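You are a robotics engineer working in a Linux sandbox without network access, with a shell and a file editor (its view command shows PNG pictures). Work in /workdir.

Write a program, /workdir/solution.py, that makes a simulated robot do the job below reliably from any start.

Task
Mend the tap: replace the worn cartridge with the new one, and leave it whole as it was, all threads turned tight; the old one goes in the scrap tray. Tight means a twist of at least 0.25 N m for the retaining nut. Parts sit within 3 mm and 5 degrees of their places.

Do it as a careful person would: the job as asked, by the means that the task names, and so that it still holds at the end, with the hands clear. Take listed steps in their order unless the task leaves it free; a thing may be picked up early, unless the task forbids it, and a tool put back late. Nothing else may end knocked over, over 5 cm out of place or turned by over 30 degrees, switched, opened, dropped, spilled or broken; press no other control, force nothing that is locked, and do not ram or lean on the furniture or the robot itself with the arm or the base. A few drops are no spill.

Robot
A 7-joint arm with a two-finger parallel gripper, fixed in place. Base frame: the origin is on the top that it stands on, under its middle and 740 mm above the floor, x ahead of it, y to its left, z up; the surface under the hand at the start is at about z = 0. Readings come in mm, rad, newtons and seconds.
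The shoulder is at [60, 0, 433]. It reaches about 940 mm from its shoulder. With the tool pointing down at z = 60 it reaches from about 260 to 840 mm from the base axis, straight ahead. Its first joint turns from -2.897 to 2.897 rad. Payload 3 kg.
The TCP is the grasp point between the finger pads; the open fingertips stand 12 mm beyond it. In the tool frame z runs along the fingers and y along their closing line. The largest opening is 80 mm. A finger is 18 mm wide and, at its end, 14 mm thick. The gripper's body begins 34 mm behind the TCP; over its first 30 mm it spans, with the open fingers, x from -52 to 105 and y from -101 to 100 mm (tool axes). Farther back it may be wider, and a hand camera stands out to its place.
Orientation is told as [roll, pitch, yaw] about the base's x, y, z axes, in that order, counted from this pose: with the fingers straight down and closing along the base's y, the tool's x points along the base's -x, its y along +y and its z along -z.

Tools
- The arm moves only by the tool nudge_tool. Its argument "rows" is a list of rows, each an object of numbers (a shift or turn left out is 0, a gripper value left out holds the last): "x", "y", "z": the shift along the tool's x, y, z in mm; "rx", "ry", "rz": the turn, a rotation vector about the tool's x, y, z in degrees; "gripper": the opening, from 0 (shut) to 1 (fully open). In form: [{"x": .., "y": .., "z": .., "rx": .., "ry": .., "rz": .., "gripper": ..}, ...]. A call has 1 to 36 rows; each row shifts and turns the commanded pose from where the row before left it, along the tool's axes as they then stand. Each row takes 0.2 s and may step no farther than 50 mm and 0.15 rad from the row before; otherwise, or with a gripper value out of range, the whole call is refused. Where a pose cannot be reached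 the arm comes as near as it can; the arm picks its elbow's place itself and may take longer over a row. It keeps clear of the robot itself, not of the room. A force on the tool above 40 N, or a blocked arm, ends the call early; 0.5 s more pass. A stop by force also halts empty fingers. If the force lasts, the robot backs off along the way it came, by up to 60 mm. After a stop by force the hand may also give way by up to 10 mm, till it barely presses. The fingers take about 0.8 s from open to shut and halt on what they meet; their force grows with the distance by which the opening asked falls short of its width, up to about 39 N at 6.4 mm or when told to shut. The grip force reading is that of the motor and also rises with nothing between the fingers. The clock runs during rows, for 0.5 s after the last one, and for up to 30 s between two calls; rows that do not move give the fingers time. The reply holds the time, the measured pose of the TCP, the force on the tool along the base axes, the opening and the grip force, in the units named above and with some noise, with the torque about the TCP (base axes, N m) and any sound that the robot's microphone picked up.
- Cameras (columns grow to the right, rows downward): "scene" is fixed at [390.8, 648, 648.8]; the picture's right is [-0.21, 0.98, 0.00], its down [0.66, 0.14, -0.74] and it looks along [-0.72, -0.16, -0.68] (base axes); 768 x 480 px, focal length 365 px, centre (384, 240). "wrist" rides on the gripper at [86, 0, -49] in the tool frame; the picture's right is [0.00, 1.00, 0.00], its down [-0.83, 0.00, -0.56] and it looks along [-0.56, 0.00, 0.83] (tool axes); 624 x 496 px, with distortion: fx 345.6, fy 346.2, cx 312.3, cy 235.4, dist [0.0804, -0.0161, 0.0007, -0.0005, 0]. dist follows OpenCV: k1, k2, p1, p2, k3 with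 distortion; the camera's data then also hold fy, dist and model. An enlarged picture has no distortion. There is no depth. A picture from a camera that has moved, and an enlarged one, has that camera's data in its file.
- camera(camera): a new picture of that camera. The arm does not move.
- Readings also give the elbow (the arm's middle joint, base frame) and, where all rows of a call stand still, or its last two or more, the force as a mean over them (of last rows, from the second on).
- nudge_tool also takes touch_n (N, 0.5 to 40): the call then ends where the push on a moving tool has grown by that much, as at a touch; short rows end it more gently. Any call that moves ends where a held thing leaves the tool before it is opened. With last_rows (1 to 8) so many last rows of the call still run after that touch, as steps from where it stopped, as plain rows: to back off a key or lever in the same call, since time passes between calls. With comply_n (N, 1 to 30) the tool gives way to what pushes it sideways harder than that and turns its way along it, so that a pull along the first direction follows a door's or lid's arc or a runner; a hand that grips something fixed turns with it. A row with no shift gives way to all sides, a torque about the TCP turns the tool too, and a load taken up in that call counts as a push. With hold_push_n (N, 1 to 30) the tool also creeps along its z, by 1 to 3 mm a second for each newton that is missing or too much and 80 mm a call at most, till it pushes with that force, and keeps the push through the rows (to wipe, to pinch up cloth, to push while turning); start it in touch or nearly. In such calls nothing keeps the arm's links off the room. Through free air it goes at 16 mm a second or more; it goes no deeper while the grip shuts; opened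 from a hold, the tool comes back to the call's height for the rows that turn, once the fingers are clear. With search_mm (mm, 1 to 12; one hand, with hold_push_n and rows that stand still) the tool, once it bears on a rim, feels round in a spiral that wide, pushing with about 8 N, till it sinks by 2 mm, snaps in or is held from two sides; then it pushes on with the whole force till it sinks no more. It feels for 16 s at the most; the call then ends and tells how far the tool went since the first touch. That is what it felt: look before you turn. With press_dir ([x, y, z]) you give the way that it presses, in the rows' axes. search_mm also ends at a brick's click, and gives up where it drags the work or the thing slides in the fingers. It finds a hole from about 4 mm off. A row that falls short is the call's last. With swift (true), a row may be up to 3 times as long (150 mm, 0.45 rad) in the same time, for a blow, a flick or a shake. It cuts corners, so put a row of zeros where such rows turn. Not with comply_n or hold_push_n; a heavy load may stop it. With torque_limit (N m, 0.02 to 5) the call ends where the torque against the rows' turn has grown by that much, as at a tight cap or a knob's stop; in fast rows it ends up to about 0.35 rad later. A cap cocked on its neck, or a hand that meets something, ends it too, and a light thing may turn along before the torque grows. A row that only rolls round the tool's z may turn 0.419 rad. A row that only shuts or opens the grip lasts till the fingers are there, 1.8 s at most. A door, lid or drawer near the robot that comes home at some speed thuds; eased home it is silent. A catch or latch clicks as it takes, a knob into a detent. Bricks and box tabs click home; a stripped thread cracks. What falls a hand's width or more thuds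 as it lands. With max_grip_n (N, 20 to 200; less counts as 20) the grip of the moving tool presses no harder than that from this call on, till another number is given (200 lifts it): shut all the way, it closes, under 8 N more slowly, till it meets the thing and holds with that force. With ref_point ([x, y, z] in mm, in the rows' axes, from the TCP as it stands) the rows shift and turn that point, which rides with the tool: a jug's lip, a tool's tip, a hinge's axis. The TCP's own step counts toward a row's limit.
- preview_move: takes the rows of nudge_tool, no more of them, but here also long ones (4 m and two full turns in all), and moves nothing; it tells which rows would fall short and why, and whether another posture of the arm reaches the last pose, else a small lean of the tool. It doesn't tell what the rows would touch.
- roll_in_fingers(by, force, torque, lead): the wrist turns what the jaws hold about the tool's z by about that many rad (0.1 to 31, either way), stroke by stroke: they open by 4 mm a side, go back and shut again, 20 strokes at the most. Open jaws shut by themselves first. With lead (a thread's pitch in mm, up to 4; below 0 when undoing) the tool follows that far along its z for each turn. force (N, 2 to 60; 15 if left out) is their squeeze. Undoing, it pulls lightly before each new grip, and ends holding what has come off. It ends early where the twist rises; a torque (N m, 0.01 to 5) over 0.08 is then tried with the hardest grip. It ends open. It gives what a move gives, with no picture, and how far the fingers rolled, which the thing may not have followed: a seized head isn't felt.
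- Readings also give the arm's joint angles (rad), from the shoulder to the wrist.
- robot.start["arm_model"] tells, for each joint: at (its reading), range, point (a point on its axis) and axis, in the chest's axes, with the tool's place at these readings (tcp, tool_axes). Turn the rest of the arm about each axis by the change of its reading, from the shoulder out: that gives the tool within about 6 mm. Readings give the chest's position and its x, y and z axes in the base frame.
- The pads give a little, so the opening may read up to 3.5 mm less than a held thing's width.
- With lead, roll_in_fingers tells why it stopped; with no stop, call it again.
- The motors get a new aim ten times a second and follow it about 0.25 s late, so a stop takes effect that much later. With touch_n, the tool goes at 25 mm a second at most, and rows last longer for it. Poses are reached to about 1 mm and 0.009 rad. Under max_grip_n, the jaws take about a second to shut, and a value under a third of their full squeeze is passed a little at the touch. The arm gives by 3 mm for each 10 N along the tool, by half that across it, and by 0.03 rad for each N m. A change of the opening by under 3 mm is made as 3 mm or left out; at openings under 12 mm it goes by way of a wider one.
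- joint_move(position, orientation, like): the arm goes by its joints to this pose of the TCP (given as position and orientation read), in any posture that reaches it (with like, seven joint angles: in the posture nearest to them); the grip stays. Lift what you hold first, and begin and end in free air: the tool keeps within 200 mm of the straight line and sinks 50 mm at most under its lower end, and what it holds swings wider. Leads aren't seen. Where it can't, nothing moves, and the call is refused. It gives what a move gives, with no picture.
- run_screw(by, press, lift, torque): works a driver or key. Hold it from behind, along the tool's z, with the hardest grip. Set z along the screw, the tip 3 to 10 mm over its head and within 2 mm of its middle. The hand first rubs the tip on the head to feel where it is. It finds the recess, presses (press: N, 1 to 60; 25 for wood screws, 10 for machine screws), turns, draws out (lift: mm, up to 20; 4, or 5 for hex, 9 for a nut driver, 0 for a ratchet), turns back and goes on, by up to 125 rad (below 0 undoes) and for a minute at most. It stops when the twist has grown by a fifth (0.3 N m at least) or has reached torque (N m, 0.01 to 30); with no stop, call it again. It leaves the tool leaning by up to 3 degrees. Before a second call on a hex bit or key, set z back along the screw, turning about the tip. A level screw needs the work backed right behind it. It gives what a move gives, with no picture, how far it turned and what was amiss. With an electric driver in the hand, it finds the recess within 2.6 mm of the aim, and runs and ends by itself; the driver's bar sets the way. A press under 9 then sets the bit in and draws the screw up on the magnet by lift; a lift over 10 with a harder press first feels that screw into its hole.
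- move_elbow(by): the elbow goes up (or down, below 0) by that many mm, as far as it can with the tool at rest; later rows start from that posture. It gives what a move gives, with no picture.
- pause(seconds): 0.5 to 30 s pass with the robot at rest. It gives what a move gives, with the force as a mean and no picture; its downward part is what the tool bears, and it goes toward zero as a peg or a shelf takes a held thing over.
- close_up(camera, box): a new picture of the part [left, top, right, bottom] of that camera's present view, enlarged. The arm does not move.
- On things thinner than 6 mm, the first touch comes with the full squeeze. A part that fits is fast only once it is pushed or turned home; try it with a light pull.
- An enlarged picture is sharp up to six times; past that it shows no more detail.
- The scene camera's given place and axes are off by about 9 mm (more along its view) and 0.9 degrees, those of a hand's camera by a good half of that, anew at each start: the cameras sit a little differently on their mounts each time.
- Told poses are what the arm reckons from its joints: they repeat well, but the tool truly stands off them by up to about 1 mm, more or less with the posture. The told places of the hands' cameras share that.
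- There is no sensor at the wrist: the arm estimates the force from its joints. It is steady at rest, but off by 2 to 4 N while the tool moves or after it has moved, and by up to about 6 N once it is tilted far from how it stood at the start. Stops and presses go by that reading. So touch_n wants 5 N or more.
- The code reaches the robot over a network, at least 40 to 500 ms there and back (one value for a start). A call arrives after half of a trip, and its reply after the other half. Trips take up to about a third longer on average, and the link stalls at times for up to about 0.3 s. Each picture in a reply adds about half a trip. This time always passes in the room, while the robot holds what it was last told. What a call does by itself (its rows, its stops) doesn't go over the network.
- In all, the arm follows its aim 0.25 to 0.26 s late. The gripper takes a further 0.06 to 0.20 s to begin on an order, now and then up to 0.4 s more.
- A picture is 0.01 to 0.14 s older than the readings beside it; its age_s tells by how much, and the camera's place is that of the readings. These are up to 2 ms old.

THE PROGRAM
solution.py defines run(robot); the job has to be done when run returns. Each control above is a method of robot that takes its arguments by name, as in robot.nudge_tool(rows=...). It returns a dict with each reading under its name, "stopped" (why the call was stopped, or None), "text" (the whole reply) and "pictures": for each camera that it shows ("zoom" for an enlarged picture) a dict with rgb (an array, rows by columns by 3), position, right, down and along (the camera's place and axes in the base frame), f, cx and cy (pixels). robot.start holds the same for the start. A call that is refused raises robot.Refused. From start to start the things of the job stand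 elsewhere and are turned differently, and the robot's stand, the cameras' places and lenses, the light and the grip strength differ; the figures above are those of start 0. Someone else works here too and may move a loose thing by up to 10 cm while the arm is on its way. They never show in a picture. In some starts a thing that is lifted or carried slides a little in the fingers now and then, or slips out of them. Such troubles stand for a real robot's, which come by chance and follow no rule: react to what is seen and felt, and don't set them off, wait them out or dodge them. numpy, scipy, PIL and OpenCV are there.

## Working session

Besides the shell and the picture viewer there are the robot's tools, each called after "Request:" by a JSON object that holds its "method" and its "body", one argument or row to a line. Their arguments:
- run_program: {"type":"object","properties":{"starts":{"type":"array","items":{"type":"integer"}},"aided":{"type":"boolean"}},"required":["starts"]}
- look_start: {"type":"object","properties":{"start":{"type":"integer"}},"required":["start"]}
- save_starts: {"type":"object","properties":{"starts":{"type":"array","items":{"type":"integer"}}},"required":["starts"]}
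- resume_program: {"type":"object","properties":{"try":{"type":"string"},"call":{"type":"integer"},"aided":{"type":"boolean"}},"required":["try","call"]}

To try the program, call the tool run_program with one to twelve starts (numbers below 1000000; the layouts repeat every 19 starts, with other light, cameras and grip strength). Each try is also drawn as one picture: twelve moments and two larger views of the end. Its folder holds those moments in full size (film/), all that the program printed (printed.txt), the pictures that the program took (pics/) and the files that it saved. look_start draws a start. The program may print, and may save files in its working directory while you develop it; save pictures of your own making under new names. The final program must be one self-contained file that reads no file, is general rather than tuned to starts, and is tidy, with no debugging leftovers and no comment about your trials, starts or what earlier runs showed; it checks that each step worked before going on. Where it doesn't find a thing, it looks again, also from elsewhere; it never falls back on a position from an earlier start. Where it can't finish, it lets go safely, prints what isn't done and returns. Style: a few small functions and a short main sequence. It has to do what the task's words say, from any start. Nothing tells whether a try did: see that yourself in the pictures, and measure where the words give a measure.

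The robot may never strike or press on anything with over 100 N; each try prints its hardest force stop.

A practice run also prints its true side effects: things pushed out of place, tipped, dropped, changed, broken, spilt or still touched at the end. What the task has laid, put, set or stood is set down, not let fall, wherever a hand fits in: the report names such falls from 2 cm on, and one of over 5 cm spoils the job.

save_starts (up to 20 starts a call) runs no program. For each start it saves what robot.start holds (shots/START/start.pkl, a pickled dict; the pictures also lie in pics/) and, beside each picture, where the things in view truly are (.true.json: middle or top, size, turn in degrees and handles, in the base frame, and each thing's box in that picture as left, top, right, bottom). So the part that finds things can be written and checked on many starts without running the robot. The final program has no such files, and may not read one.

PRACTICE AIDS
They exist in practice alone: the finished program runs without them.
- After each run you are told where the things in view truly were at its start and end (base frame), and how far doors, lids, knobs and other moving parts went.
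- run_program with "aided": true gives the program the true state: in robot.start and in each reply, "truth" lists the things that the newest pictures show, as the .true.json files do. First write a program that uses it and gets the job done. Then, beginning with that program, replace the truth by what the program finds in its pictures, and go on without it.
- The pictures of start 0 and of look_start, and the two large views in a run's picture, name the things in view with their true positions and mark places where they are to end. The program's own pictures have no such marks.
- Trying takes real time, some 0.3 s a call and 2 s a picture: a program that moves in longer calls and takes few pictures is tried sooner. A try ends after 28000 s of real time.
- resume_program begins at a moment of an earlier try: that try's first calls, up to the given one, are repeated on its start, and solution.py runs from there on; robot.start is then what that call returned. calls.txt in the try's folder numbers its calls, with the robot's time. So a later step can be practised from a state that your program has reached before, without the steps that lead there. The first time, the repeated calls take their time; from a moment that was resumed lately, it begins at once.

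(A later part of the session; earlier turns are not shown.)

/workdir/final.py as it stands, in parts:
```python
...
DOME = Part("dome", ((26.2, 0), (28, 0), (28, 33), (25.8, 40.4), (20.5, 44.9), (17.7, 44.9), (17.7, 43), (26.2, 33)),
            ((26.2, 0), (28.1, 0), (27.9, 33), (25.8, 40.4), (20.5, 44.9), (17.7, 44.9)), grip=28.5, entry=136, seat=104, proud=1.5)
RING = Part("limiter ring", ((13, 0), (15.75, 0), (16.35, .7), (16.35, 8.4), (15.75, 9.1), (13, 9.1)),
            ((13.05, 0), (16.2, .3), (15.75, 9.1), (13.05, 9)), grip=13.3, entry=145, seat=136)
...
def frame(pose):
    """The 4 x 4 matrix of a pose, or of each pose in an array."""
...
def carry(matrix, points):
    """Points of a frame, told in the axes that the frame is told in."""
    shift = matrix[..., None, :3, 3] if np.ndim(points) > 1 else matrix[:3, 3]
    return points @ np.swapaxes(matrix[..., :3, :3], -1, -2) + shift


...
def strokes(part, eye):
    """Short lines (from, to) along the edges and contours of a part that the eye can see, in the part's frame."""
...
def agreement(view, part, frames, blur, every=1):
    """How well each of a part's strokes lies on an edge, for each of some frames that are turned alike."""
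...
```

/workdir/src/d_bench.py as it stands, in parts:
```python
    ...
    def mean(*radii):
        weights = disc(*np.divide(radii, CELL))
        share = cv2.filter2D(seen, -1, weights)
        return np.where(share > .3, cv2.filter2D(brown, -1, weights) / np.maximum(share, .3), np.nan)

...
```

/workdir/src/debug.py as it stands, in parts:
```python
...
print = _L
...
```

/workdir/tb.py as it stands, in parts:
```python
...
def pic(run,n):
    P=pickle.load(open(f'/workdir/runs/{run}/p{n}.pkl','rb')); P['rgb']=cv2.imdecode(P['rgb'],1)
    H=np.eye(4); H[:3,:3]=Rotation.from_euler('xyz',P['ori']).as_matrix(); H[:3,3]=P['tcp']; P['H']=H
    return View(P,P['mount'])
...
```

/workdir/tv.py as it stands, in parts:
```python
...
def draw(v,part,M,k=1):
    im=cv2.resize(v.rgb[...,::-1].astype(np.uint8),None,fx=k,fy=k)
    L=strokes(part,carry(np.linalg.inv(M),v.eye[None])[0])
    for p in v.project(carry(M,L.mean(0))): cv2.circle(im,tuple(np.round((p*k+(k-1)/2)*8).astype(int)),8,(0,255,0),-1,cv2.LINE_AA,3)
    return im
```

```bash
cd /workdir && cat src/e_job.py
```

```text
# ---------------------------------------------------------------- locating parts

FITS, SURE = 1.5, 2.0       # least agreement of a part where it is expected, and where it is searched for


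def close_look(hand, part, matrix):
    return hand.look(carry(matrix, [0, 0, part.height / 2]), 55 if part is LEVER else 45)


def watch(hand, place, yaw, z=HIGH):
    """Go to where the camera has a place in the middle of its view."""
    yaw = facing(place, yaw)
    over = place[:2] - 40 * heading(yaw)
    hand.travel(posed(round_shoulder(np.clip(reach_of(over), 320, 740), direction_of(over), z), yaw))


def suspects(bench, part):
    """Places where a lost part may be, the likeliest first. The tap's own place stands for its top."""
    last = bench.places[part][:3, 3] * [1, 1, 0]
    yield last if length(last - bench.tap[:3]) > 45 else bench.tap[:3]
    yield from islice(bench.changed_places(part), 5)
    yield bench.tap[:3]
    yield from carry(frame(bench.tap), lathe(np.array([[62, 0]]))[0, :-1:9])
    yield from carry(frame(bench.tray), lattice((-35, 35), (-20, 20), [0]))


def examine(bench, part, place):
    """Look at a place from three sides; gives the score and the frame of the part's best fit there."""
    on_tap, views = length(place - bench.tap[:3]) < 1, []
    yaw = direction_of(place) + 45 if on_tap else facing(place, bearing(bench.tap[:3] - place))
    for turn in (-70, 0, 70):
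        watch(bench.hand, place, yaw + turn, HIGH + 30 * on_tap)
        bench.glance()
        views.append(bench.hand.look(place + [0, 0, part.seat + 25 if on_tap else 20], 60))
    span = range(-21, 22, 3) if on_tap else range(-39, 40, 3) if part is LEVER else range(-30, 31, 3)
    heights = range(part.seat - 5, 171, 5) if on_tap else (1, 9, BLOCK_TOP + 1)
    score, matrix = recognise(views, part, place, lattice(span, span, heights))
    tints = np.hstack([view.sample(view.tints(), carry(matrix, part.body)[None]) for view in views])[0] - bench.tint
    return score * ((is_blue(*tints.T).mean() > .25) == (part is NEW)), matrix


def settled(part, matrix):
    """A part's frame without the small errors that it cannot have at rest."""
    if part is RING and tilt(matrix) > 90:
        matrix = matrix @ frame(posed([0, 0, part.height], 0, 180))
    if tilt(matrix) < 4:
        matrix = frame(posed(matrix[:3, 3], bearing(matrix[:2, 0])))
    errors = carry(matrix, part.skin)[:, 2].min() - np.array([0, TRAY_FLOOR, BLOCK_TOP])
    error = errors[abs(errors).argmin()]
    return along(-error) @ matrix if abs(error) < 3 else matrix


def locate(bench, part):
    """Search for a part until one fit is sure, or else take the best of all."""
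    fits = [(0, None)]
    for place in suspects(bench, part):
        with suppress(Trouble):
            fits.append(examine(bench, part, place))
        if fits[-1][0] > SURE - .04 * (len(fits) - 2):
            break
    score, matrix = max(fits, key=itemgetter(0))
    if score < FITS:
        raise Trouble(f"the {part.name} was not found")
    bench.places[part] = settled(part, matrix)
    bench.lost.remove(part)


def height_over_seat(bench, part):
    """How far over its seat a part stands; infinite if it does not stand on the tap's axis."""
    matrix = bench.places[part]
    on_axis = length(matrix[:2, 3] - bench.tap[:2]) < 4 and tilt(matrix) < 7
    return matrix[2, 3] - part.seat if on_axis else np.inf


def check_home(bench, part, tolerance):
    home = bench.home(part)
    bench.hand.travel(over_tap(bench, HIGH))
    score, bench.places[part] = fit([close_look(bench.hand, part, home)], part, home, home, [.4, .4, 4, 3 * part.keyed, 0, 0])
    if score < FITS - .3 or abs(height_over_seat(bench, part)) > tolerance:
        raise Trouble(f"the {part.name} is not home")


def find_tray(bench):
    for turn in (45, 135, -45, 0, 90, 180):
        watch(bench.hand, bench.tray, direction_of(bench.tray) + turn, 300)
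        if bench.glance():
            return
    raise Trouble("the scrap tray was not found")


def in_tray(bench, part):
    middle = carry(np.linalg.inv(frame(bench.tray)) @ bench.places[part], [0, 0, part.height / 2])
    return (abs(middle) < [60, 40, 36]).all()


# ---------------------------------------------------------------- choosing grips and places

LEANS = np.arange(-30, 56)


def setting(part, held):
    """The best lean of the hand to set a held part down, and its cost: 0 if the part then stands upright."""
    hands = frame(posed([0, 0, 0], 0 * LEANS, LEANS))
    parts = hands @ held
    cost = np.min([abs(tilt(parts) - rest) * part.height / 18 + rest / 1.5 for rest in (0, 90, 180)], 0)
    cost += 100 * abs(parts[:, 2, 0]) * (part is LEVER) + abs(LEANS) / 50
    cost += 500 * (lowest(hands, hand_boxes(part)) < carry(parts, part.skin[::3])[..., 2].min(1) - 1)
    return LEANS[cost.argmin()], cost.min()


def bringing(part, held, spot, yaws):
    """The hand's pose with some yaw (or with each) that brings a held part down on a spot."""
    poses = posed([0, 0, 0], yaws, setting(part, held)[0])
    parts = frame(poses) @ held
    poses[..., :3] = spot - parts[..., :3, 3]
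    poses[..., 2] = spot[2] - carry(parts, part.skin)[..., 2].min(-1)
    return poses


def over_tap(bench, z, turn=45):
    return posed([*bench.tap[:2], z], direction_of(bench.tap) + turn)


def mounting_yaw(bench, part, held):
    """The hand's yaw when it puts a held part on the tap."""
    if part.keyed:
        return bench.tap[3] - bearing(held[:2, 0])
    return direction_of(bench.tap) + (135 if part is NUT else 45)


def fits_for_tap(bench, part, held):
    """Whether a part lies so in the hand that it can go on the tap; the camera has to see the lever's handle."""
    in_range = abs(wrist_turn(posed(bench.tap[:3], mounting_yaw(bench, part, held)))) < 141
    return in_range and tilt(held) < 12 and -2.5 < -held[2, 3] - part.grip < 7 and (part is not LEVER or held[0, 0] < -.6)


def choose_grip(bench, part):
    """The best pose of the hand to take a loose part by, in whichever way it lies."""
    matrix, boxes, points = bench.places[part], hand_boxes(part), bench.obstacles(part)
    ground = carry(matrix, part.skin)[:, 2].min()
    turns, leans, backs = lattice(range(0, 360, 10), range(-180, 180, 10), (0, 4, 8, 12)).T
    grips = frame(posed([0, 0, part.grip - 8], turns, leans)) @ along(backs)
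    able = (tilt(matrix @ grips) < 60) & (lowest(matrix @ grips, boxes) > ground)
    poses, helds = pose_of(matrix @ grips[able]), np.linalg.inv(grips[able])
    own, eases = room(part.skin, grips[able], boxes), ease(points[points[:, 2] > ground + 1.5], poses, boxes)
    merit = eases + 8 * own - length(poses[:, 4:]) / 5 - backs[able] ** 2 / 10 - 5 * part.keyed * helds[:, 0, 0]
    able = (own > 0) & (eases > 0)
    merit = merit[able] + [(70 - 3 * tilt(held)) * fits_for_tap(bench, part, held) - setting(part, held)[1] for held in helds[able]]
    for _ in range(min(len(merit), 30)):
        bench.tried.append(poses[able][np.argmax(merit - 45 * bench.doubt(poses[able]))])
        if bench.hand.can_reach(bench.tried[-1]):
            return bench.tried[-1]
    raise Trouble(f"the hand cannot get at the {part.name}")


def laden_boxes(part, held):
    (back, right, bottom), (front, left, _) = (bound(carry(held, part.skin), 0) for bound in (np.min, np.max))
    return np.vstack([hand_boxes(part), [back, front, 0, max(left, -right), bottom]])


def choose_spot(bench, part, spots):
    """One of the first of some spots, and a yaw, where the hand can set its part down and take it again with ease."""
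    held, points, yaws = bench.hand.held, bench.obstacles(part), np.arange(0, 360, 15)
    poses, boxes = bringing(part, held, np.zeros(3), yaws), laden_boxes(part, held)
    ends = frame(poses) @ held
    lying = abs(tilt(ends[0]) - 90) < 45
    regrips = posed([0, 0, part.grip], bearing(-ends[:, :2, 2]) if lying else yaws, -30 * (tilt(ends[0]) > 45))
    best, choice = -np.inf, None
    for rank, spot in enumerate(spots):
        shift = np.r_[spot, 0, 0, 0]
        eases = np.minimum(ease(points, poses + shift, boxes), ease(points, regrips + shift, boxes) + 5)
        merit = eases.max() - rank / 10 - 10 * sum(length(spot[:2] - tried[:2]) < 50 for tried in bench.tried)
        if eases.max() > 0 and merit > best and bench.hand.can_reach(poses[eases.argmax()] + shift):
            best, choice = merit, (spot, yaws[eases.argmax()])
        if best > 19 - rank / 10:
            break
    if choice is None:
        raise Trouble(f"there is no room for the {part.name}")
    return choice


# ---------------------------------------------------------------- taking and putting down

def hover(hand, part, matrix, grip):
    """Open the fingers and bring them before a grip, just clear of the part."""
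    pose = backed(grip, carry(np.linalg.inv(frame(grip)) @ matrix, part.skin)[:, 2].max() + 25)
    hand.fingers(2 * part.radius + 16)
    hand.travel(pose)
    hand.reach(within_range(pose))


def grasp(hand, part, matrix, grip):
    """Go in round a part with this frame, and shut the fingers."""
    grip = within_range(grip)
    if hand.line(backed(grip, 3), touch_n=10):
        raise Trouble(f"the hand met something by the {part.name}")
    hand.line(grip, touch_n=10)
    hand.shut(part)
    hand.held = np.linalg.inv(hand.frame) @ matrix
    hand.held[1, 3] = 0
    hand.high = 180 + part.grip if tilt(hand.frame) + tilt(matrix) < 10 else HIGH


def measure(hand, part):
    """See how the held part lies in the fingers now; tells whether the picture shows it.

    One picture tells the distance poorly, so a small shift away from the camera is not believed.
    """
    view = close_look(hand, part, hand.frame @ hand.held)
    for swing in (0, 15, -15, 30, -30):
        held = frame(posed([0, 0, 0], 0, swing)) @ hand.held
        pivot = hand.frame @ frame(posed([0, 0, 0], 0, np.degrees(np.arctan2(held[0, 2], held[2, 2]))))
        score, matrix = fit([view], part, hand.frame @ held, pivot, [4, .5, 7, 6 * part.keyed, .5, 5])
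        if abs((np.linalg.inv(pivot) @ matrix @ np.linalg.inv(held) @ np.linalg.inv(hand.frame) @ pivot)[0, 3]) < 2:
            matrix = fit([view], part, hand.frame @ held, pivot, [0, .5, 7, 6 * part.keyed, .5, 5])[1]
        if score > FITS + abs(swing) / 50:
            hand.held = np.linalg.inv(hand.frame) @ matrix
            return True
    return False


def draw_back(hand, **options):
    """Go back along the fingers, then up; tells whether something held the hand back."""
    stopped = hand.aim[2] < hand.high - 3 and hand.line(backed(hand.aim, min(60, hand.high - hand.aim[2])), 15, **options)
    if not stopped:
        hand.clear()
    return stopped


def let_go(hand):
    hand.release()
    draw_back(hand)


def pick_up(bench, part):
    """Lift a loose part, if it still is where it was last seen."""
    hand, matrix, grip = bench.hand, bench.places[part], choose_grip(bench, part)
    hover(hand, part, matrix, grip)
    score, seen = fit([close_look(hand, part, matrix)], part, matrix, frame(posed(matrix[:3, 3])), [3, 3, 0, 4 * part.keyed, 0, 0])
    if score < FITS + .2:
        bench.tried.pop()
        raise Trouble(f"the {part.name} has been moved")
    grasp(hand, part, seen, pose_of(seen @ np.linalg.inv(matrix) @ frame(grip)))
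    if draw_back(hand):
        raise Trouble(f"the {part.name} is caught")


def set_down(bench, part, spots, tolerance=3):
    """Set the held part down on one of some spots, if it meets the ground there within a tolerance."""
    hand = bench.hand
    hand.clear()
    measure(hand, part)
    spot, yaw = choose_spot(bench, part, spots)
    hand.travel(bringing(part, hand.held, spot, yaw))
    bench.glance()
    measure(hand, part)
    goal = within_range(bringing(part, hand.held, spot, yaw))
    bench.tried.append(goal)
    if ease(bench.obstacles(part), goal[None], laden_boxes(part, hand.held))[0] < -4:
        raise Trouble(f"something has come in the way of the {part.name}")
    hand.reach(raised(goal, 80))
    touched = hand.line(raised(goal, 9), touch_n=8) or hand.line(raised(goal, -6 - tolerance), 1.2, touch_n=5)
    if not touched or hand.pose[2] - goal[2] > tolerance + tilt(hand.frame) / 10:
        raise Trouble(f"the {part.name} did not meet the ground where it should")
    bench.places[part] = settled(part, hand.frame @ hand.held)
    if tilt(bench.places[part]) > 0 or tolerance > 3:
        bench.lost.add(part)
    let_go(hand)


def park(bench, part, tolerance=3):
    set_down(bench, part, bench.free_spots(part), tolerance)


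# ---------------------------------------------------------------- working on the tap

def bite(bench, height, turn):
    """Take a new grip on the nut, which stands so high over its seat."""
    hand, pose = bench.hand, over_tap(bench, NUT.seat + NUT.grip + height, turn)
    hand.release(12)
    hand.roll(pose[3] - hand.aim[3])
    hand.line(pose)
    hand.shut(NUT)


def unscrew(bench, height):
    """Turn the nut off by half turns, until a light pull lifts it."""
    hand = bench.hand
    for _ in range(15):
        if hand.roll(180):
            raise Trouble("the nut does not turn")
        height = min(height + .75, NUT.proud)
        if height > NUT.proud - .7:
            top = hand.aim.copy()
            if not hand.rise(8, 1, touch_n=8):
                return
            hand.line(top)
        bite(bench, height, -45)
    raise Trouble("the nut does not come off")


def screw_on(bench):
    """Turn the nut down by half turns, until it twice running stands against a twist of 0.4 N m."""
    hand, turned, stood = bench.hand, 0, False
    for _ in range(16):
        bite(bench, max(NUT.proud - turned / 240, 0) + .5, 135)
        before = hand.pose[3]
        stopped = hand.roll(-180, 22 if turned < 1100 else 4, torque_limit=.4)
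        turned += before - hand.pose[3]
        if stood and stopped and before - hand.pose[3] < 30:
            return
        stood = stopped
    raise Trouble("the nut does not get tight")


def take_off(bench, part):
    hand, matrix = bench.hand, bench.places[part]
    grip = over_tap(bench, matrix[2, 3] + part.grip, -45 if part is NUT else 45)
    if part is LEVER:
        grip[3] = facing(grip, bearing(-matrix[:2, 0]))
    hover(hand, part, matrix, grip)
    grasp(hand, part, matrix, grip)
    if part is NUT:
        unscrew(bench, height_over_seat(bench, part))
    elif hand.rise(14, 2.5):
        raise Trouble(f"the {part.name} does not come off")
    hand.clear()


def insert(bench, part):
    """Lower the held part into its fit on the tap; where it meets a rim, try a little turned or to the side."""
    hand, rest = bench.hand, part.seat + part.proud

    def pose_at(x, y, z, turn=0):
        yaw = mounting_yaw(bench, part, hand.held) + turn * part.keyed
        return within_range(bringing(part, hand.held, bench.tap[:3] + [x, y, z], yaw))

    def check_grip():
        if not (measure(hand, part) and fits_for_tap(bench, part, hand.held)):
            raise Trouble(f"the {part.name} does not lie right in the fingers")

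    check_grip()
    hand.travel(pose_at(0, 0, 180))
    check_grip()
    hand.reach(pose_at(0, 0, 175))
    for x, y, turn in ((0, 0, 0), (0, 0, -2), (0, 0, 2), (1, 0, 0), (-1, 0, 0), (0, 1, 0), (0, -1, 0), (0, 0, -4), (0, 0, 4)):
        hand.line(pose_at(x, y, part.entry + 12, turn), touch_n=8)
        check_grip()
        hand.line(pose_at(x, y, part.entry + 7, turn), 2.5, touch_n=8)
        hand.line(pose_at(x, y, part.entry + 3, turn), 2, touch_n=8)
        hand.line(pose_at(x, y, rest - 5, turn), 1.3, touch_n=7)
        short = (hand.frame @ hand.held)[2, 3] - rest
        if short < 2.5:
            return
        hand.rise(part.entry + 12 - rest - short, 5)
    raise Trouble(f"the {part.name} does not go in")


def press_home(hand, part):
    """Press the dome or the lever down with the fingertips; tells whether it clicked."""
    hand.rise(part.seat + part.height + 26 - hand.aim[2])
    hand.fingers(30 if part is DOME else 0)
    hand.rise(-8)
    if not hand.rise(-20, 1, touch_n=27):
        raise Trouble(f"the fingertips missed the {part.name}")
    return "snap" in hand.heard


# ---------------------------------------------------------------- the job

def scrap(bench, part):
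    """Stand the held part in the scrap tray."""
    find_tray(bench)
    set_down(bench, part, carry(frame(bench.tray), lattice((0, -25, 25), (0, -10, 10), [TRAY_FLOOR])))
    find_tray(bench)
    if not in_tray(bench, part):
        raise Trouble("the scrap tray has been moved")


def refit(bench, part):
    """Put the held part back on the tap, make it fast and see that it is home."""
    bench.hand.heard = ""
    insert(bench, part)
    if part is NUT:
        screw_on(bench)
    bench.places[part] = bench.home(part)
    bench.hand.release()
    silent = part in (DOME, LEVER) and not press_home(bench.hand, part)
    check_home(bench, part, .7 if silent else 2)


def recover(bench, part):
    """Empty the hand after a trouble: a part that it still holds is set down, unless it is fast on the tap."""
    hand = bench.hand
    for tolerance in (3, 3, 10, 60, 60):
        if hand.load:
            hand.load = None
            hand.fingers(0)
            hand.load = hand.gap if hand.gap > 4 else None
            bench.places[part] = frame(posed([*hand.pose[:2], 0]))
        with suppress(Trouble):
            if hand.load and not draw_back(hand, touch_n=14):
                return park(bench, part, tolerance)
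            break
    bench.lost.add(part)
    let_go(hand)


def do(bench, step, part):
    """Take a part from wherever it is and do a step with it, starting afresh after a trouble."""
    bench.tried.clear()
    for _ in range(16):
        if part in bench.lost:
            locate(bench, part)
        try:
            (take_off if height_over_seat(bench, part) < 10 else pick_up)(bench, part)
            return step(bench, part)
        except Trouble as error:
            trouble = error
            print(f"Trying again, as {trouble}.")
            recover(bench, part)
    if not (step is scrap and in_tray(bench, part)):
        raise trouble


def run(robot):
    steps = [(park, LEVER), (park, DOME), (park, RING), (park, NUT), (scrap, WORN),
             (refit, NEW), (refit, NUT), (refit, RING), (refit, DOME), (refit, LEVER)]
    try:
        bench = Bench(Hand(robot))
        while steps:
            do(bench, *steps[0])
            del steps[0]
        bench.hand.rise(80)
    except Trouble as trouble:
        print(f"Stopped, as {trouble}. Not done:", ", ".join(f"{step.__name__} the {part.name}" for step, part in steps))
```

```bash
cd /workdir && cat src/debug.py; cat build.sh ed.py lg lq show.py; grep -c ^OK tmp/t28.txt; grep -v ^OK tmp/t28.txt | cut -c1-160
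```

```text
# ================================================================ development wrapper (not in the final file)
import pickle, time, traceback, builtins, inspect, os
np.set_printoptions(precision=2, suppress=True, linewidth=200)
_log = open("log.txt", "w")
_state = dict(n=0, t=0, depth=0, truth={})
def _L(*a):
    builtins.print("%6.1f" % _state["t"], " " * _state["depth"], *a, file=_log, flush=True)
    if a and isinstance(a[0], str) and a[0].startswith(("Trying", "Stopped", "INJECT")): builtins.print(int(_state["t"]), *a)
print = _L
def _short(v):
    if isinstance(v, Part): return v.name
    if isinstance(v, View): return "pic%d" % v.picture.get("n", -1)
    if isinstance(v, np.ndarray): return ("M" + str(pose_of(v, 0)) if v.shape == (4, 4) else str(v)) if v.size <= 16 else "arr"
    if isinstance(v, (tuple, list)): return "(" + ", ".join(_short(x) for x in v[:6]) + ")"
    if isinstance(v, float): return "%.2f" % v
    return str(v) if isinstance(v, (int, str, bool, type(None), np.bool_)) else "_"
class _Proxy:
    def __init__(s, robot): s.r, s.start, s.Refused = robot, robot.start, robot.Refused
    def __getattr__(s, name):
        def call(**kw):
            r = getattr(s.r, name)(**kw); _state["n"] += 1; _state["t"] = r.get("time_s", _state["t"])
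            if "position" in r: _state["last"] = r
            if name == "close_up":
                P = r["pictures"]["zoom"]; P["n"] = _state["n"]; last = _state.get("last", s.start)
                rec = dict(P, rgb=cv2.imencode(".jpg", P["rgb"], [cv2.IMWRITE_JPEG_QUALITY, 97, cv2.IMWRITE_JPEG_SAMPLING_FACTOR, cv2.IMWRITE_JPEG_SAMPLING_FACTOR_444])[1], tcp=last["position"], ori=last["orientation"], gap=last["finger_gap"], truth=r.get("truth"),
                           mount=_state["hand"].mount, aim=_state["hand"].aim, stack=[f.function for f in inspect.stack()[1:6]], part=_state.get("part"))
                pickle.dump(rec, open("p%d.pkl" % _state["n"], "wb"))
                tr = [t for t in r.get("truth") or [] if "centre" in t and "leaflet" not in t["name"] and _state["truth"].get(t["name"]) != t]
                _state["truth"].update({t["name"]: t for t in tr})
                _L("#%d pic" % _state["n"], *["| %s %s y%d t%d z%s" % (t["name"].split()[-1], t["centre"], t["yaw"], t["tilt"], t["foot_top_z"][0]) for t in tr])
            elif name == "preview_move": _L("#%d preview" % _state["n"], str(r.get("would fall short", "ok"))[:90])
            else:
                o = {k: v for k, v in kw.items() if k != "rows"}
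                extra = {k[:25]: str(v)[:90] for k, v in r.items() if k not in ('mean force', 'text', 'time_s', 'position', 'orientation', 'ft_force', 'torque', 'finger_gap', 'gripper_force', 'joint angles', 'elbow', 'chest position', 'chest axes', 'pictures', 'truth', 'stopped', 'arm_model', "joints allow a turn about the tool's z of") and not k.startswith("stop")}
                j = r["joint angles"]; M = np.eye(4); M[:3, :3] = Rotation.from_euler("xyz", r["orientation"]).as_matrix(); M[:3, 3] = r["position"]
                _L("#%d %s%d" % (_state["n"], name[:6], len(kw.get("rows", []))), o or "", pose_of(M, np.degrees(j[0] + j[2] - j[6])).round(1), "F", r["ft_force"], "Tz", r["torque"][2], "gap", r["finger_gap"], "q3 %.1f" % j[2], (r["stopped"] or "")[:110], extra or "")
            return r
        return call
def _trace(owner, name):
    f = getattr(owner, name) if owner else globals()[name]
    def g(*a, **k):
        for x in a:
            if isinstance(x, Part): _state["part"] = x.name
        quiet = name in ("fit", "find_dots", "recognise", "choose_grip", "choose_spot", "glance", "measure", "settled")
        if name == "fit" and _state.get("rec"): return f(*a, **k)
        if name == "recognise": _state["rec"] = 1
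        t0 = time.process_time()
        head = name + "(" + ", ".join(x for x in map(_short, a[:3] if name in ("fit", "recognise") else a) if x != "_") + ")"
        if not quiet: _L(">", head)
        _state["depth"] += 1
        try: r = f(*a, **k)
        finally:
            _state["depth"] -= 1
            if name == "recognise": _state["rec"] = 0
        if quiet or r is not None: _L("<", head if quiet else name, "=", _short(r), *([_short(_state["hand"].held)] if name == "measure" else [_short(a[0].tray)] if name == "glance" else []), *(["cpu %.0f" % (time.process_time() - t0)] if quiet and time.process_time() - t0 > 2 else []))
        return r
    setattr(owner, name, g) if owner else globals().__setitem__(name, g)
for _n, _f in list(globals().items()):
    if inspect.isfunction(_f) and not _n.startswith("_") and _n != "print" and (_n in ("fit", "find_dots", "recognise", "settled") or (_f.__code__.co_varnames[:1] in (("hand",), ("bench",)) and _n not in ("close_look", "look_round", "park", "refit", "scrap", "suspects", "over_tap", "mounting_yaw", "fits_for_tap", "height_over_seat", "in_tray"))): _trace(None, _n)
for _n in ("glance",): _trace(Bench, _n)
_init = Hand.__init__
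def _init2(s, robot): _state["hand"] = s; _init(s, robot)
Hand.__init__ = _init2
_run = run
def run(robot):
    try: _run(_Proxy(robot)); builtins.print("returned")
    except Exception as e:
        _L(traceback.format_exc()); builtins.print("FAILED", repr(e), _state.get("part"))
#!/bin/sh
cat src/[a-e]_*.py > final.py
if [ "$1" = final ]; then cp final.py solution.py; else cat final.py src/debug.py > solution.py; fi
python3 -m py_compile solution.py && wc -l final.py
A,B,C,D,E,G=('/workdir/src/'+n for n in('a_head.py','b_vision.py','c_hand.py','d_bench.py','e_job.py','debug.py'))
def sub(f,a,b):
    s=open(f).read(); assert s.count(a)==1,(f,s.count(a),a); open(f,'w').write(s.replace(a,b))
def cut(f,a,b,new):
    s=open(f).read(); i=s.index(a); j=s.index(b,i+1) if b else len(s); open(f,'w').write(s[:i]+new+s[j:])
#!/bin/sh
# lg RUN FROM_T TO_T [width]
awk -v a=$2 -v b=$3 '$1+0>=a && $1+0<=b' runs/$1/log.txt | sed 's/stopped in row/STOP/; s/the force on the tool changed by as much as was asked.*/touch/; s/; the commanded pose.*//; s/  */ /g; s/retaining //g; s/limiter //g' | cut -c1-${4:-200}
#!/bin/sh
# lq RUN FROM TO : condensed log
./lg $1 $2 $3 260 | grep -v "glance\|> watch\|pic$\|move_e0\|< examine\|draw_back\|let_go\|> recover\|> hover\|> grasp\|settled\|> set_down\|> locate" | awk '!(/nudge/ && !/STOP|heard|out of/)' | sed 's/ q3 [-0-9.]*//; s/ Tz [-0-9.]*//; s/Trying again, as/!!/; s/(pic[0-9]*, pic[0-9]*, \(pic[0-9]*\))/\1/; s/, M\[[^]]*\]) = / = /; s/{.touch_n.: \([0-9]*\)}/t\1/' | cut -c1-${4:-170}
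import sys,pickle,cv2,numpy as np
# show.py cols width run:n run:n ...
cols,w=int(sys.argv[1]),int(sys.argv[2]); ims=[]; run=None
for a in sys.argv[3:]:
    if ':' in a: run,a=a.split(':')
    P=pickle.load(open(f'/workdir/runs/{run}/p{a}.pkl','rb'))
    im=cv2.cvtColor(cv2.imdecode(P['rgb'],1),cv2.COLOR_RGB2BGR)
    im=cv2.resize(im,(w,int(w*.8)),interpolation=cv2.INTER_AREA); cv2.putText(im,f'{run[4:]}:{a}',(4,14),0,.5,(0,255,255),1); ims.append(im)
while len(ims)%cols: ims.append(ims[0]*0)
cv2.imwrite('/workdir/tmp/a.png',np.vstack([np.hstack(ims[i:i+cols]) for i in range(0,len(ims),cols)]))
119
FAIL 2 4 lever side d103 g0 r468: the hand canno
FAIL 8 15 g nut up d117 g0 r751: the hand canno
FAIL 27 19 ridge side d106 g0 r453: the hand canno
FAIL 31 1 lever 119 d58 g30 r340: the hand canno
FAIL 37 23 g nut down d174 g4 r516: the hand canno
FAIL 38 25 g nut side d122 g0 r217: the hand canno
FAIL 58 34 lever side d209 g0 r851: the hand canno
FAIL 66 7 g nut side d180 g0 r520: the hand canno
FAIL 73 4 lever 119 d56 g30 r338: the hand canno
FAIL 76 1 dome side d237 g0 r251: the hand canno
FAIL 82 15 ridge side d65 g30 r631: the hand canno
FAIL 83 17 ridge side d53 g30 r340: the hand canno
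FAIL 88 34 dome up d182 g4 r466: the hand canno
FAIL 98 29 lever up d61 g30 r273: the hand canno
FAIL 100 17 lever side d179 g0 r569: the hand canno
FAIL 101 29 lever 119 d234 g0 r198: the hand canno
FAIL 116 25 dome up d143 g0 r181: the hand canno
FAIL 120 29 g nut up d56 g30 r284: the hand canno
FAIL 125 32 ridge side d141 g0 r374: the hand canno
FAIL 131 33 dome down d162 g0 r184: the hand canno
FAIL 136 8 g nut side d58 g30 r454: the hand canno
```

```bash
cd /workdir && ./lq 030_start64 640 720 | head -50; echo; ./lq 030_start73 585 720 | head -70
```

```text
 642.0 #347 nudge_36 {'torque_limit': 0.4} [371.5 138.5 140. 150.1 0. 0. ] F [-0.5, 0.7, -2.2] gap 48.2 STOP 3: the torque grew by the amount asked
 643.4 > check_home(nut, 2)
 648.3 #351 pic | cartridge [372.0, 138.0, 129.0] y43 t0 z92.0 | nut [370.0, 139.0, 122.0] y-176 t0 z108.0
 648.3 < fit((pic351), nut = (2.99, M[371.89 140.13 108.27 -45.02 0. 0. ])
 648.3 > do(ring)
 648.3 > pick_up(ring)
 648.3 #352 preview ok
 648.3 < choose_grip(ring) = [565.12 193.96 13.3 35.5 0. 0. ]
 655.1 < fit((pic356), ring = (4.17, M[565.83 193.43 0. -84.5 0. 0. ])
 663.1 > insert(ring)
 663.1 #362 pic | ring [565.0, 192.0, 184.0] y6 t0 z180.0
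 663.1 < fit((pic362), ring = (5.07, M[566.87 193.15 179.76 -84.49 0.26 -0.47])
 663.1 < fit((pic362), ring = (4.63, M[568.37 194.19 178.37 -84.49 0.81 -1.25])
 663.1 < measure(ring) = True M[ -0.98 0.12 -14.61 -120.19 -0. -1.43]
 667.2 #365 pic | ring [371.0, 138.0, 186.0] y39 t1 z181.0
 667.2 < fit((pic365), ring = (3.87, M[371.98 138.33 182.22 -51.16 -1.31 0.74])
 667.2 < measure(ring) = True M[ -3.49 0.11 -12.74 -120.19 0.08 0.2 ]
 670.4 #368 pic | ring [370.0, 140.0, 161.0] y39 t0 z156.0
 670.4 < fit((pic368), ring = (2.98, M[371.59 140.37 157.21 -51.15 -0.18 -0.03])
 670.4 < fit((pic368), ring = (2.99, M[371.65 140.53 157.08 -51.15 -0.08 -0.06])
 670.4 < measure(ring) = True M[ -3.41 0.18 -12.72 -120.19 0.05 -0.14]
 676.9 #371 nudge_13 t7 [371.1 139.8 156. 69.1 0.2 0.1] F [-0.1, -0.6, -1.0] gap 31.5 STOP 10: touch
 678.3 > check_home(ring, 2)
 681.0 #375 pic | ring [370.0, 139.0, 140.0] y39 t0 z136.0
 681.0 < fit((pic375), ring = (2.76, M[371.35 138.83 138.41 -45.02 0. 0. ])
 681.0 !! the ring is not home.
 683.3 > examine(ring, [371.88 139.84 0. ])
 693.7 < recognise(pic385, ring, [371.88 139.84 0. ]) = (2.65, M[ 371.73 139.74 145.1 10.36 -177.18 -8.29]) cpu 10
 693.7 > take_off(ring)
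 717.2 > insert(ring)
 717.2 #394 pic | ring [372.0, 138.0, 184.0] y39 t0 z179.0
 717.2 < fit((pic394), ring = (3.92, M[373.31 138.55 179.93 174.79 -0.22 -0.21])
 717.2 < measure(ring) = True M[ -1.22 -0.06 -13.48 105.68 -0.15 0.14]
 718.8 #396 pic | ring [373.0, 140.0, 184.0] y39 t0 z179.0
 718.8 < fit((pic396), ring = (3.72, M[374.58 140.56 179.66 174.84 -0.16 -0.15])
 718.8 < fit((pic396), ring = (3.71, M[374.55 140.48 179.73 174.84 -0.21 -0.13])
 718.8 < measure(ring) = True M[ -1.23 -0.07 -13.48 105.68 -0.09 0.16]

 587.3 > insert(ring)
 587.3 #333 pic | ring [476.0, 30.0, 185.0] y108 t0 z180.0
 587.3 < fit((pic333), ring = (4.60, M[474.89 29.37 180.14 17.73 0.2 0.3 ])
 587.3 < fit((pic333), ring = (4.58, M[475.04 29.23 180.24 17.73 0.14 0.23])
 587.3 < measure(ring) = True M[ 0.01 -0.05 -13.13 -119.97 0.01 -0.08]
 592.8 #336 pic | ring [410.0, -114.0, 184.0] y-3 t0 z180.0
 592.8 < fit((pic336), ring = (3.61, M[ 408.99 -115.24 179.72 -93.08 -0.28 0.32])
 592.8 < fit((pic336), ring = (3.61, M[ 409.04 -115.22 179.69 -93.08 -0.28 0.3 ])
 592.8 < measure(ring) = True M[ -0.02 -0.04 -13.16 -119.97 -0.12 0.02]
 595.8 #339 pic | ring [410.0, -113.0, 162.0] y-3 t0 z157.0
 595.8 < fit((pic339), ring = (3.62, M[ 409.36 -113.66 157.21 -93.22 -0.06 0.22])
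 595.8 < fit((pic339), ring = (3.62, M[ 409.41 -113.63 157.18 -93.22 -0.05 0.21])
 595.8 < measure(ring) = True M[ -0.05 -0.06 -13.15 -119.97 -0.01 0.16]
 602.1 #342 nudge_14 t7 [ 409.6 -114.3 150.6 26.7 0.1 -0.1] F [-1.3, 0.6, 0.6] gap 32.2 STOP 12: touch
 603.4 > check_home(ring, 2)
 605.8 #346 pic | ring [410.0, -114.0, 140.0] y-3 t0 z136.0
 605.8 < fit((pic346), ring = (2.37, M[ 408.52 -115.49 137.23 -90.12 0. 0. ])
 605.8 > do(dome)
 605.8 > pick_up(dome)
 605.8 #347 preview ok
 605.8 < choose_grip(dome) = [ 565.02 -164.71 28.5 -56.83 0. 0. ]
 613.3 < fit((pic351), dome = (3.90, M[ 565.18 -164.5 0. -56.83 0. 0. ])
 621.9 > insert(dome)
 621.9 #357 pic | dome [566.0, -164.0, 202.0] y33 t1 z180.0
 621.9 < fit((pic357), dome = (1.28, M[ 565.47 -165.71 179.51 -56.75 -0.43 0.49])
 621.9 < fit((pic357), dome = (1.29, M[ 565.28 -165.49 180.24 -56.75 -1.1 0.11])
 621.9 < fit((pic357), dome = (1.22, M[ 565.85 -166.14 178.21 -56.76 0.77 1.14])
 621.9 < fit((pic357), dome = (0.49, M[ 568.58 -170.58 177.76 -56.72 -10.91 -6.29])
 621.9 < fit((pic357), dome = (0.56, M[ 569.11 -170.65 177.12 -56.71 -10.3 -6.07])
 621.9 < fit((pic357), dome = (0.62, M[ 560.08 -157.54 175.61 -56.78 21.56 14.87])
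 621.9 < fit((pic357), dome = (0.41, M[ 572.48 -176.7 172.94 -56.67 -22.94 -14.16])
 621.9 < measure(dome) = False M[ 0. 0. -28.99 0.35 -0.11 0.23]
 621.9 !! the dome does not lie right in the fingers.
 624.2 #359 pic | dome [566.0, -164.0, 202.0] y33 t1 z179.0
 624.2 < fit((pic359), dome = (1.25, M[ 565.69 -165.67 179.47 -56.73 -0.55 0.36])
 624.2 < fit((pic359), dome = (1.25, M[ 565.43 -165.5 180.09 -56.73 -1.11 0.07])
 624.2 < fit((pic359), dome = (1.22, M[ 566.31 -166.79 176.21 -56.74 2.49 2.27])
 624.2 < fit((pic359), dome = (0.58, M[ 569.4 -170.9 176.58 -56.7 -10.05 -5.85])
 624.2 < fit((pic359), dome = (0.56, M[ 569. -170.88 177.05 -56.69 -10.42 -6.15])
 624.2 < fit((pic359), dome = (0.64, M[ 560.23 -157.52 175.36 -56.8 21.81 14.8 ])
 624.2 < fit((pic359), dome = (0.55, M[ 573.25 -177.66 171.85 -56.6 -24.9 -15.72])
 624.2 < measure(dome) = False M[ 0. 0. -28.99 0.35 -0.11 0.23]
 624.2 #360 preview ok
 624.2 #361 preview ok
 624.2 #362 preview ok
 624.2 #363 preview ok
 624.2 #364 preview ok
 624.2 < choose_spot(dome, arr) = ([ 520. -240. 0.], _)
 633.4 #366 pic | dome [521.0, -239.0, 202.0] y-150 t0 z180.0
 633.4 < fit((pic367), dome = (1.28, M[ 520.37 -239.35 179.61 120.3 0.52 -0.03])
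 633.4 < fit((pic367), dome = (1.24, M[ 520.42 -239.48 179.94 120.3 0.82 0.17])
 633.4 < fit((pic367), dome = (0.34, M[ 523.37 -244.7 180.12 120.36 -10.79 -6.61])
 633.4 < fit((pic367), dome = (0.59, M[ 523.69 -246.45 180.99 120.26 -13.03 -7.03])
 633.4 < fit((pic367), dome = (0.69, M[ 516.47 -234.49 177.14 120.46 9.83 7.28])
 633.4 < fit((pic367), dome = (0.70, M[ 516.45 -234.31 176.92 120.45 9.72 7.09])
 633.4 < fit((pic367), dome = (0.50, M[ 524.58 -246.63 176.38 120.41 -19.86 -11.81])
 633.4 < fit((pic367), dome = (0.50, M[ 514.34 -229.44 174.62 120.26 23.43 13.49])
 633.4 < measure(dome) = False M[ 0. 0. -28.99 0.35 -0.11 0.23]
 642.8 #370 nudge_16 t5 [ 521.2 -239.8 30.3 120.4 0. 0. ] F [-0.7, -0.2, 0.0] gap 55.4 STOP 11: touch
 647.9 > pick_up(dome)
 647.9 #374 preview ok
 647.9 < choose_grip(dome) = [ 520.87 -240.57 28.5 -59.27 0. 0. ]
 658.3 #379 pic | dome [521.0, -239.0, 22.0] y-149 t0 z0.0
 658.3 < fit((pic379), dome = (3.80, M[ 520.72 -240.17 0. 120.73 0. 0. ])
 667.4 > insert(dome)
 667.4 #385 pic | dome [521.0, -239.0, 203.0] y-149 t0 z181.0
 667.4 < fit((pic385), dome = (1.22, M[ 520.82 -240.95 181.57 120.74 -1.03 -0.45])
 667.4 < fit((pic385), dome = (1.12, M[ 520.73 -240.81 182.05 120.74 -1.55 -0.67])
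 667.4 < fit((pic385), dome = (1.08, M[ 521.78 -242.64 176.6 120.75 3.95 2.49])
 667.4 < fit((pic385), dome = (0.76, M[ 526. -247.57 175.33 120.94 -6.79 -5.83])
```

```bash
cd /workdir && python3 show.py 3 520 030_start64:375 030_start73:346 357 359 367 385
```

```text
(no output)
```

```bash
cd /workdir && grep -h "fit((pic" runs/030_start*/log.txt | wc -l; for r in runs/030_start*; do echo $r $(grep -B3 "measure(dome) = True" $r/log.txt | grep "fit(" | sed 's/.*= (\([0-9.]*\),.*/\1/' | tr '\n' ' '); done; grep -A6 "> check_home(limiter" runs/0{28,29,30}_start*/log.txt | grep "fit(" | sed 's/runs.//; s/.log.txt.*= (/ /' | cut -c1-70 | awk '{print $1,$2,$(NF-4),$(NF-3)}' | head -50
```

```text
1231
runs/030_start41 2.79 2.58 3.32 3.00 3.07 2.59 2.92 2.51 3.19 2.67
runs/030_start47 3.18 2.78 3.27 2.97 3.52 3.39 3.17 3.05 3.69 3.58
runs/030_start51 3.62 3.16 3.91 3.34 3.71 3.40 3.61 3.27 3.97 3.58
runs/030_start54 3.56 3.52 3.68 3.57 3.49 3.37 3.44 3.33 3.80 3.75
runs/030_start56 2.64 2.21 2.97 2.51 2.78 2.64 2.61 2.47 2.78 2.68
runs/030_start58 2.18 1.90 2.17 1.91 2.20 2.06 1.98 1.83 2.37 2.24
runs/030_start59 3.76 3.65 3.52 3.44 3.48 3.39 3.69 3.66 3.89 3.88
runs/030_start62 2.71 2.63 2.56 2.53 2.48 2.32 2.52 2.44 2.65 2.60
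runs/030_start64 3.77 3.77 3.64 3.61
runs/030_start68 3.64 3.64 3.49 3.50 3.30 3.23 3.53 3.48 3.89 3.84
runs/030_start72 2.43 2.36 2.28 2.20 2.32 2.08 2.27 1.98 2.42 2.11
runs/030_start73 1.56 1.18
028_start38 2.67, 137.95 0.07
030_start41 3.20, 137.31 134.94
030_start47 2.70, 137.62 -45.
030_start51 2.63, 137.46 -44.99
030_start54 2.61, 137.71 -90.06
030_start56 3.26, 137.28 134.92
030_start58 2.56, 137.63 -45.04
030_start59 2.58, 137.68 -90.01
030_start62 2.59, 137.81 -89.9
030_start64 2.76, 138.41 -45.02
030_start64 2.88, 138.21 -45.02
030_start64 2.69, 138.03 -45.02
030_start64 2.75, 138.54 -45.02
030_start64 2.75, 138.6 -45.02
030_start64 2.75, 138.49 -45.02
030_start64 2.83, 138.21 -45.02
030_start64 2.81, 138.12 -45.02
030_start64 2.73, 138.23 -45.02
030_start64 2.74, 138.13 -45.02
030_start64 2.78, 138.13 -45.02
030_start64 2.73, 138.33 -45.02
030_start64 2.72, 138.18 -45.02
030_start64 2.81, 138.02 -45.02
030_start64 2.70, 138.37 -45.02
030_start64 2.76, 138.38 -45.02
030_start68 2.72, 137.9 -45.02
030_start72 2.94, 137.44 134.92
030_start73 2.37, 137.23 -90.12
```

View /workdir/tmp/a.png

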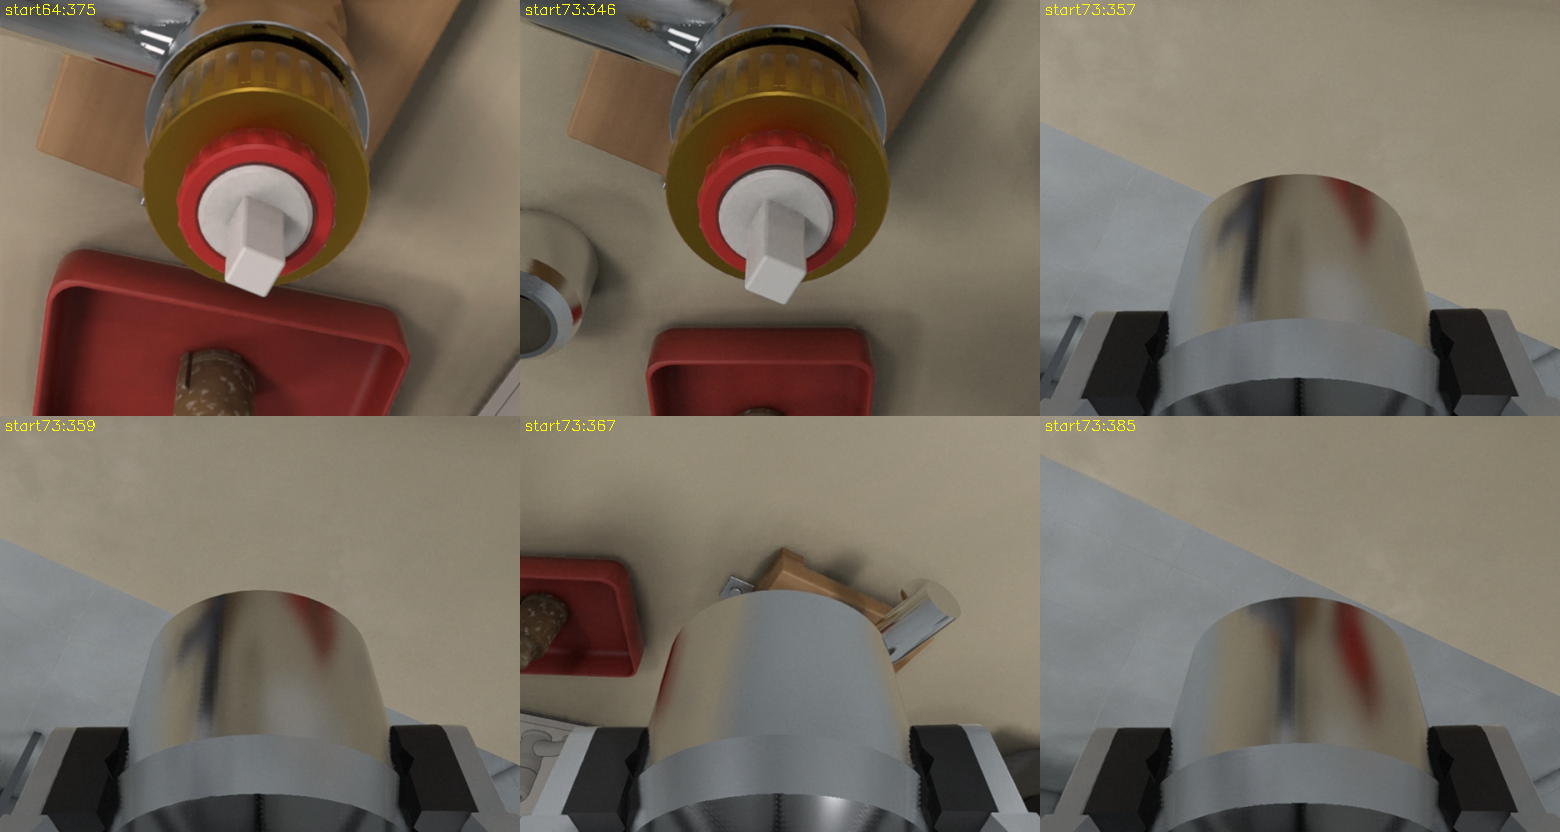

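```bash
cd /workdir && cat tv.py tb.py tl.py | head -80
```

```text
from dev import *
import time
exec(open('src/a_head.py').read()); exec(open('src/b_vision.py').read())
def mount(s):
    m=np.load(f'/workdir/tmp/m{s}.npy')[:6].copy(); m[:3]+=.9*np.array([0,.564,.826]); return m
def draw(v,part,M,k=1):
    im=cv2.resize(v.rgb[...,::-1].astype(np.uint8),None,fx=k,fy=k)
    L=strokes(part,carry(np.linalg.inv(M),v.eye[None])[0])
    for p in v.project(carry(M,L.mean(0))): cv2.circle(im,tuple(np.round((p*k+(k-1)/2)*8).astype(int)),8,(0,255,0),-1,cv2.LINE_AA,3)
    return im
from tv import *
for f in ('c_hand','d_bench','e_job'): exec(open(f'src/{f}.py').read())
def pic(run,n):
    P=pickle.load(open(f'/workdir/runs/{run}/p{n}.pkl','rb')); P['rgb']=cv2.imdecode(P['rgb'],1)
    H=np.eye(4); H[:3,:3]=Rotation.from_euler('xyz',P['ori']).as_matrix(); H[:3,3]=P['tcp']; P['H']=H
    return View(P,P['mount'])
def pics(run,where=None):
    import re
    for n in sorted(int(re.findall(r'p(\d+)\.pkl',f)[0]) for f in glob.glob(f'/workdir/runs/{run}/p*.pkl')):
        v=pic(run,n)
        if where is None or where in v.picture['stack']: yield n,v
BYNAME={p.name:p for p in PARTS}
def true(v,name=None):
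    T=[t for t in v.picture['truth'] or [] if (name or v.picture['part']) in t['name'] and 'centre' in t]
    return T[0] if T else None
from tb import *
import os
import re
def nums(s): return np.array([float(x) for x in re.findall(r'-?\d+\.?\d*(?:e-?\d+)?',s)])
def fits(run,name=None):
    """(n, part name, guess pose, result pose, score, time) of each logged fit"""
    out=[]
    for l in open(f'runs/{run}/log.txt'):
        m=re.search(r'fit\(pic(\d+), ([a-z ]+), M\[(.*?)\]\) = \(M\[(.*?)\], (.*?)\)',l)
        if m and (name is None or name in m[2]): out.append((int(m[1]),m[2],nums(m[3]),nums(m[4]),float(m[5]),float(l.split()[0])))
    return out
def tap(run):
    for l in open(f'runs/{run}/log.txt'):
        if '< calibrate' in l: return nums(l.split('=')[1])
def mount(run):
    return [v for n,v in pics(run,'survey')][0].picture['mount']
RUNS=sorted(os.path.basename(r) for r in glob.glob('runs/02[45]_*'))
```

```bash
cd /workdir && export OMP_NUM_THREADS=1 && cat > t31.py <<'EOF'
from tl import *
ims=[]
for run,n,part,p in [('030_start64',375,RING,[371.35,138.83,138.41,0,0,0]),('030_start64',375,RING,[371.88,139.84,136,0,0,0]),('030_start73',357,DOME,[565.47,-165.71,179.51,-56.75,-0.43,0.49]),('030_start73',367,DOME,[520.37,-239.35,179.61,120.3,0.52,-0.03])]:
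    v=pic(run,n); M=frame(np.array(p,float)); print(v.rgb.shape, v.picture['mount'].round(2))
    im=draw(v,part,M,1.25); ims.append(im[:620,:780])
    L=strokes(part,carry(np.linalg.inv(M),v.eye)); a=agreement(v,part,M[None],.2)[0]; m=L.mean(0); key=np.c_[np.hypot(m[:,0],m[:,1]),m[:,2]].round(0)
    for k in np.unique(key,axis=0):
        s=(key==k).all(1)
        if s.sum()>5: print('  ',k,s.sum(),a[s].mean().round(1),end=';')
    print()
cv2.imwrite('tmp/a.png',np.vstack([np.hstack(ims[:2]),np.hstack(ims[2:])]))
EOF
python3 t31.py
```

```text
(497, 624, 3) [  1.49   2.98 -18.93  -0.22   0.14  -0.09]
   [13.  0.] 70 0.4;   [13.  9.] 105 3.7;   [16.  0.] 33 3.4;   [16.  1.] 32 3.5;   [16.  8.] 40 3.1;   [16.  9.] 72 2.8;
(497, 624, 3) [  1.49   2.98 -18.93  -0.22   0.14  -0.09]
   [13.  0.] 70 0.3;   [13.  9.] 105 3.4;   [16.  0.] 33 2.9;   [16.  1.] 32 3.0;   [16.  8.] 40 2.9;   [16.  9.] 72 2.2;
(497, 624, 3) [ 0.98 -4.51 12.39  0.06  0.3  -0.37]
   [18. 45.] 103 0.0;   [20. 45.] 107 0.0;   [26. 40.] 47 2.2;   [28.  0.] 59 4.8;   [28. 33.] 36 1.7;
(497, 624, 3) [ 0.98 -4.51 12.39  0.06  0.3  -0.37]
   [18. 45.] 103 0.0;   [20. 45.] 107 0.0;   [26. 40.] 47 1.7;   [28.  0.] 59 3.9;   [28. 33.] 36 2.1;
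```

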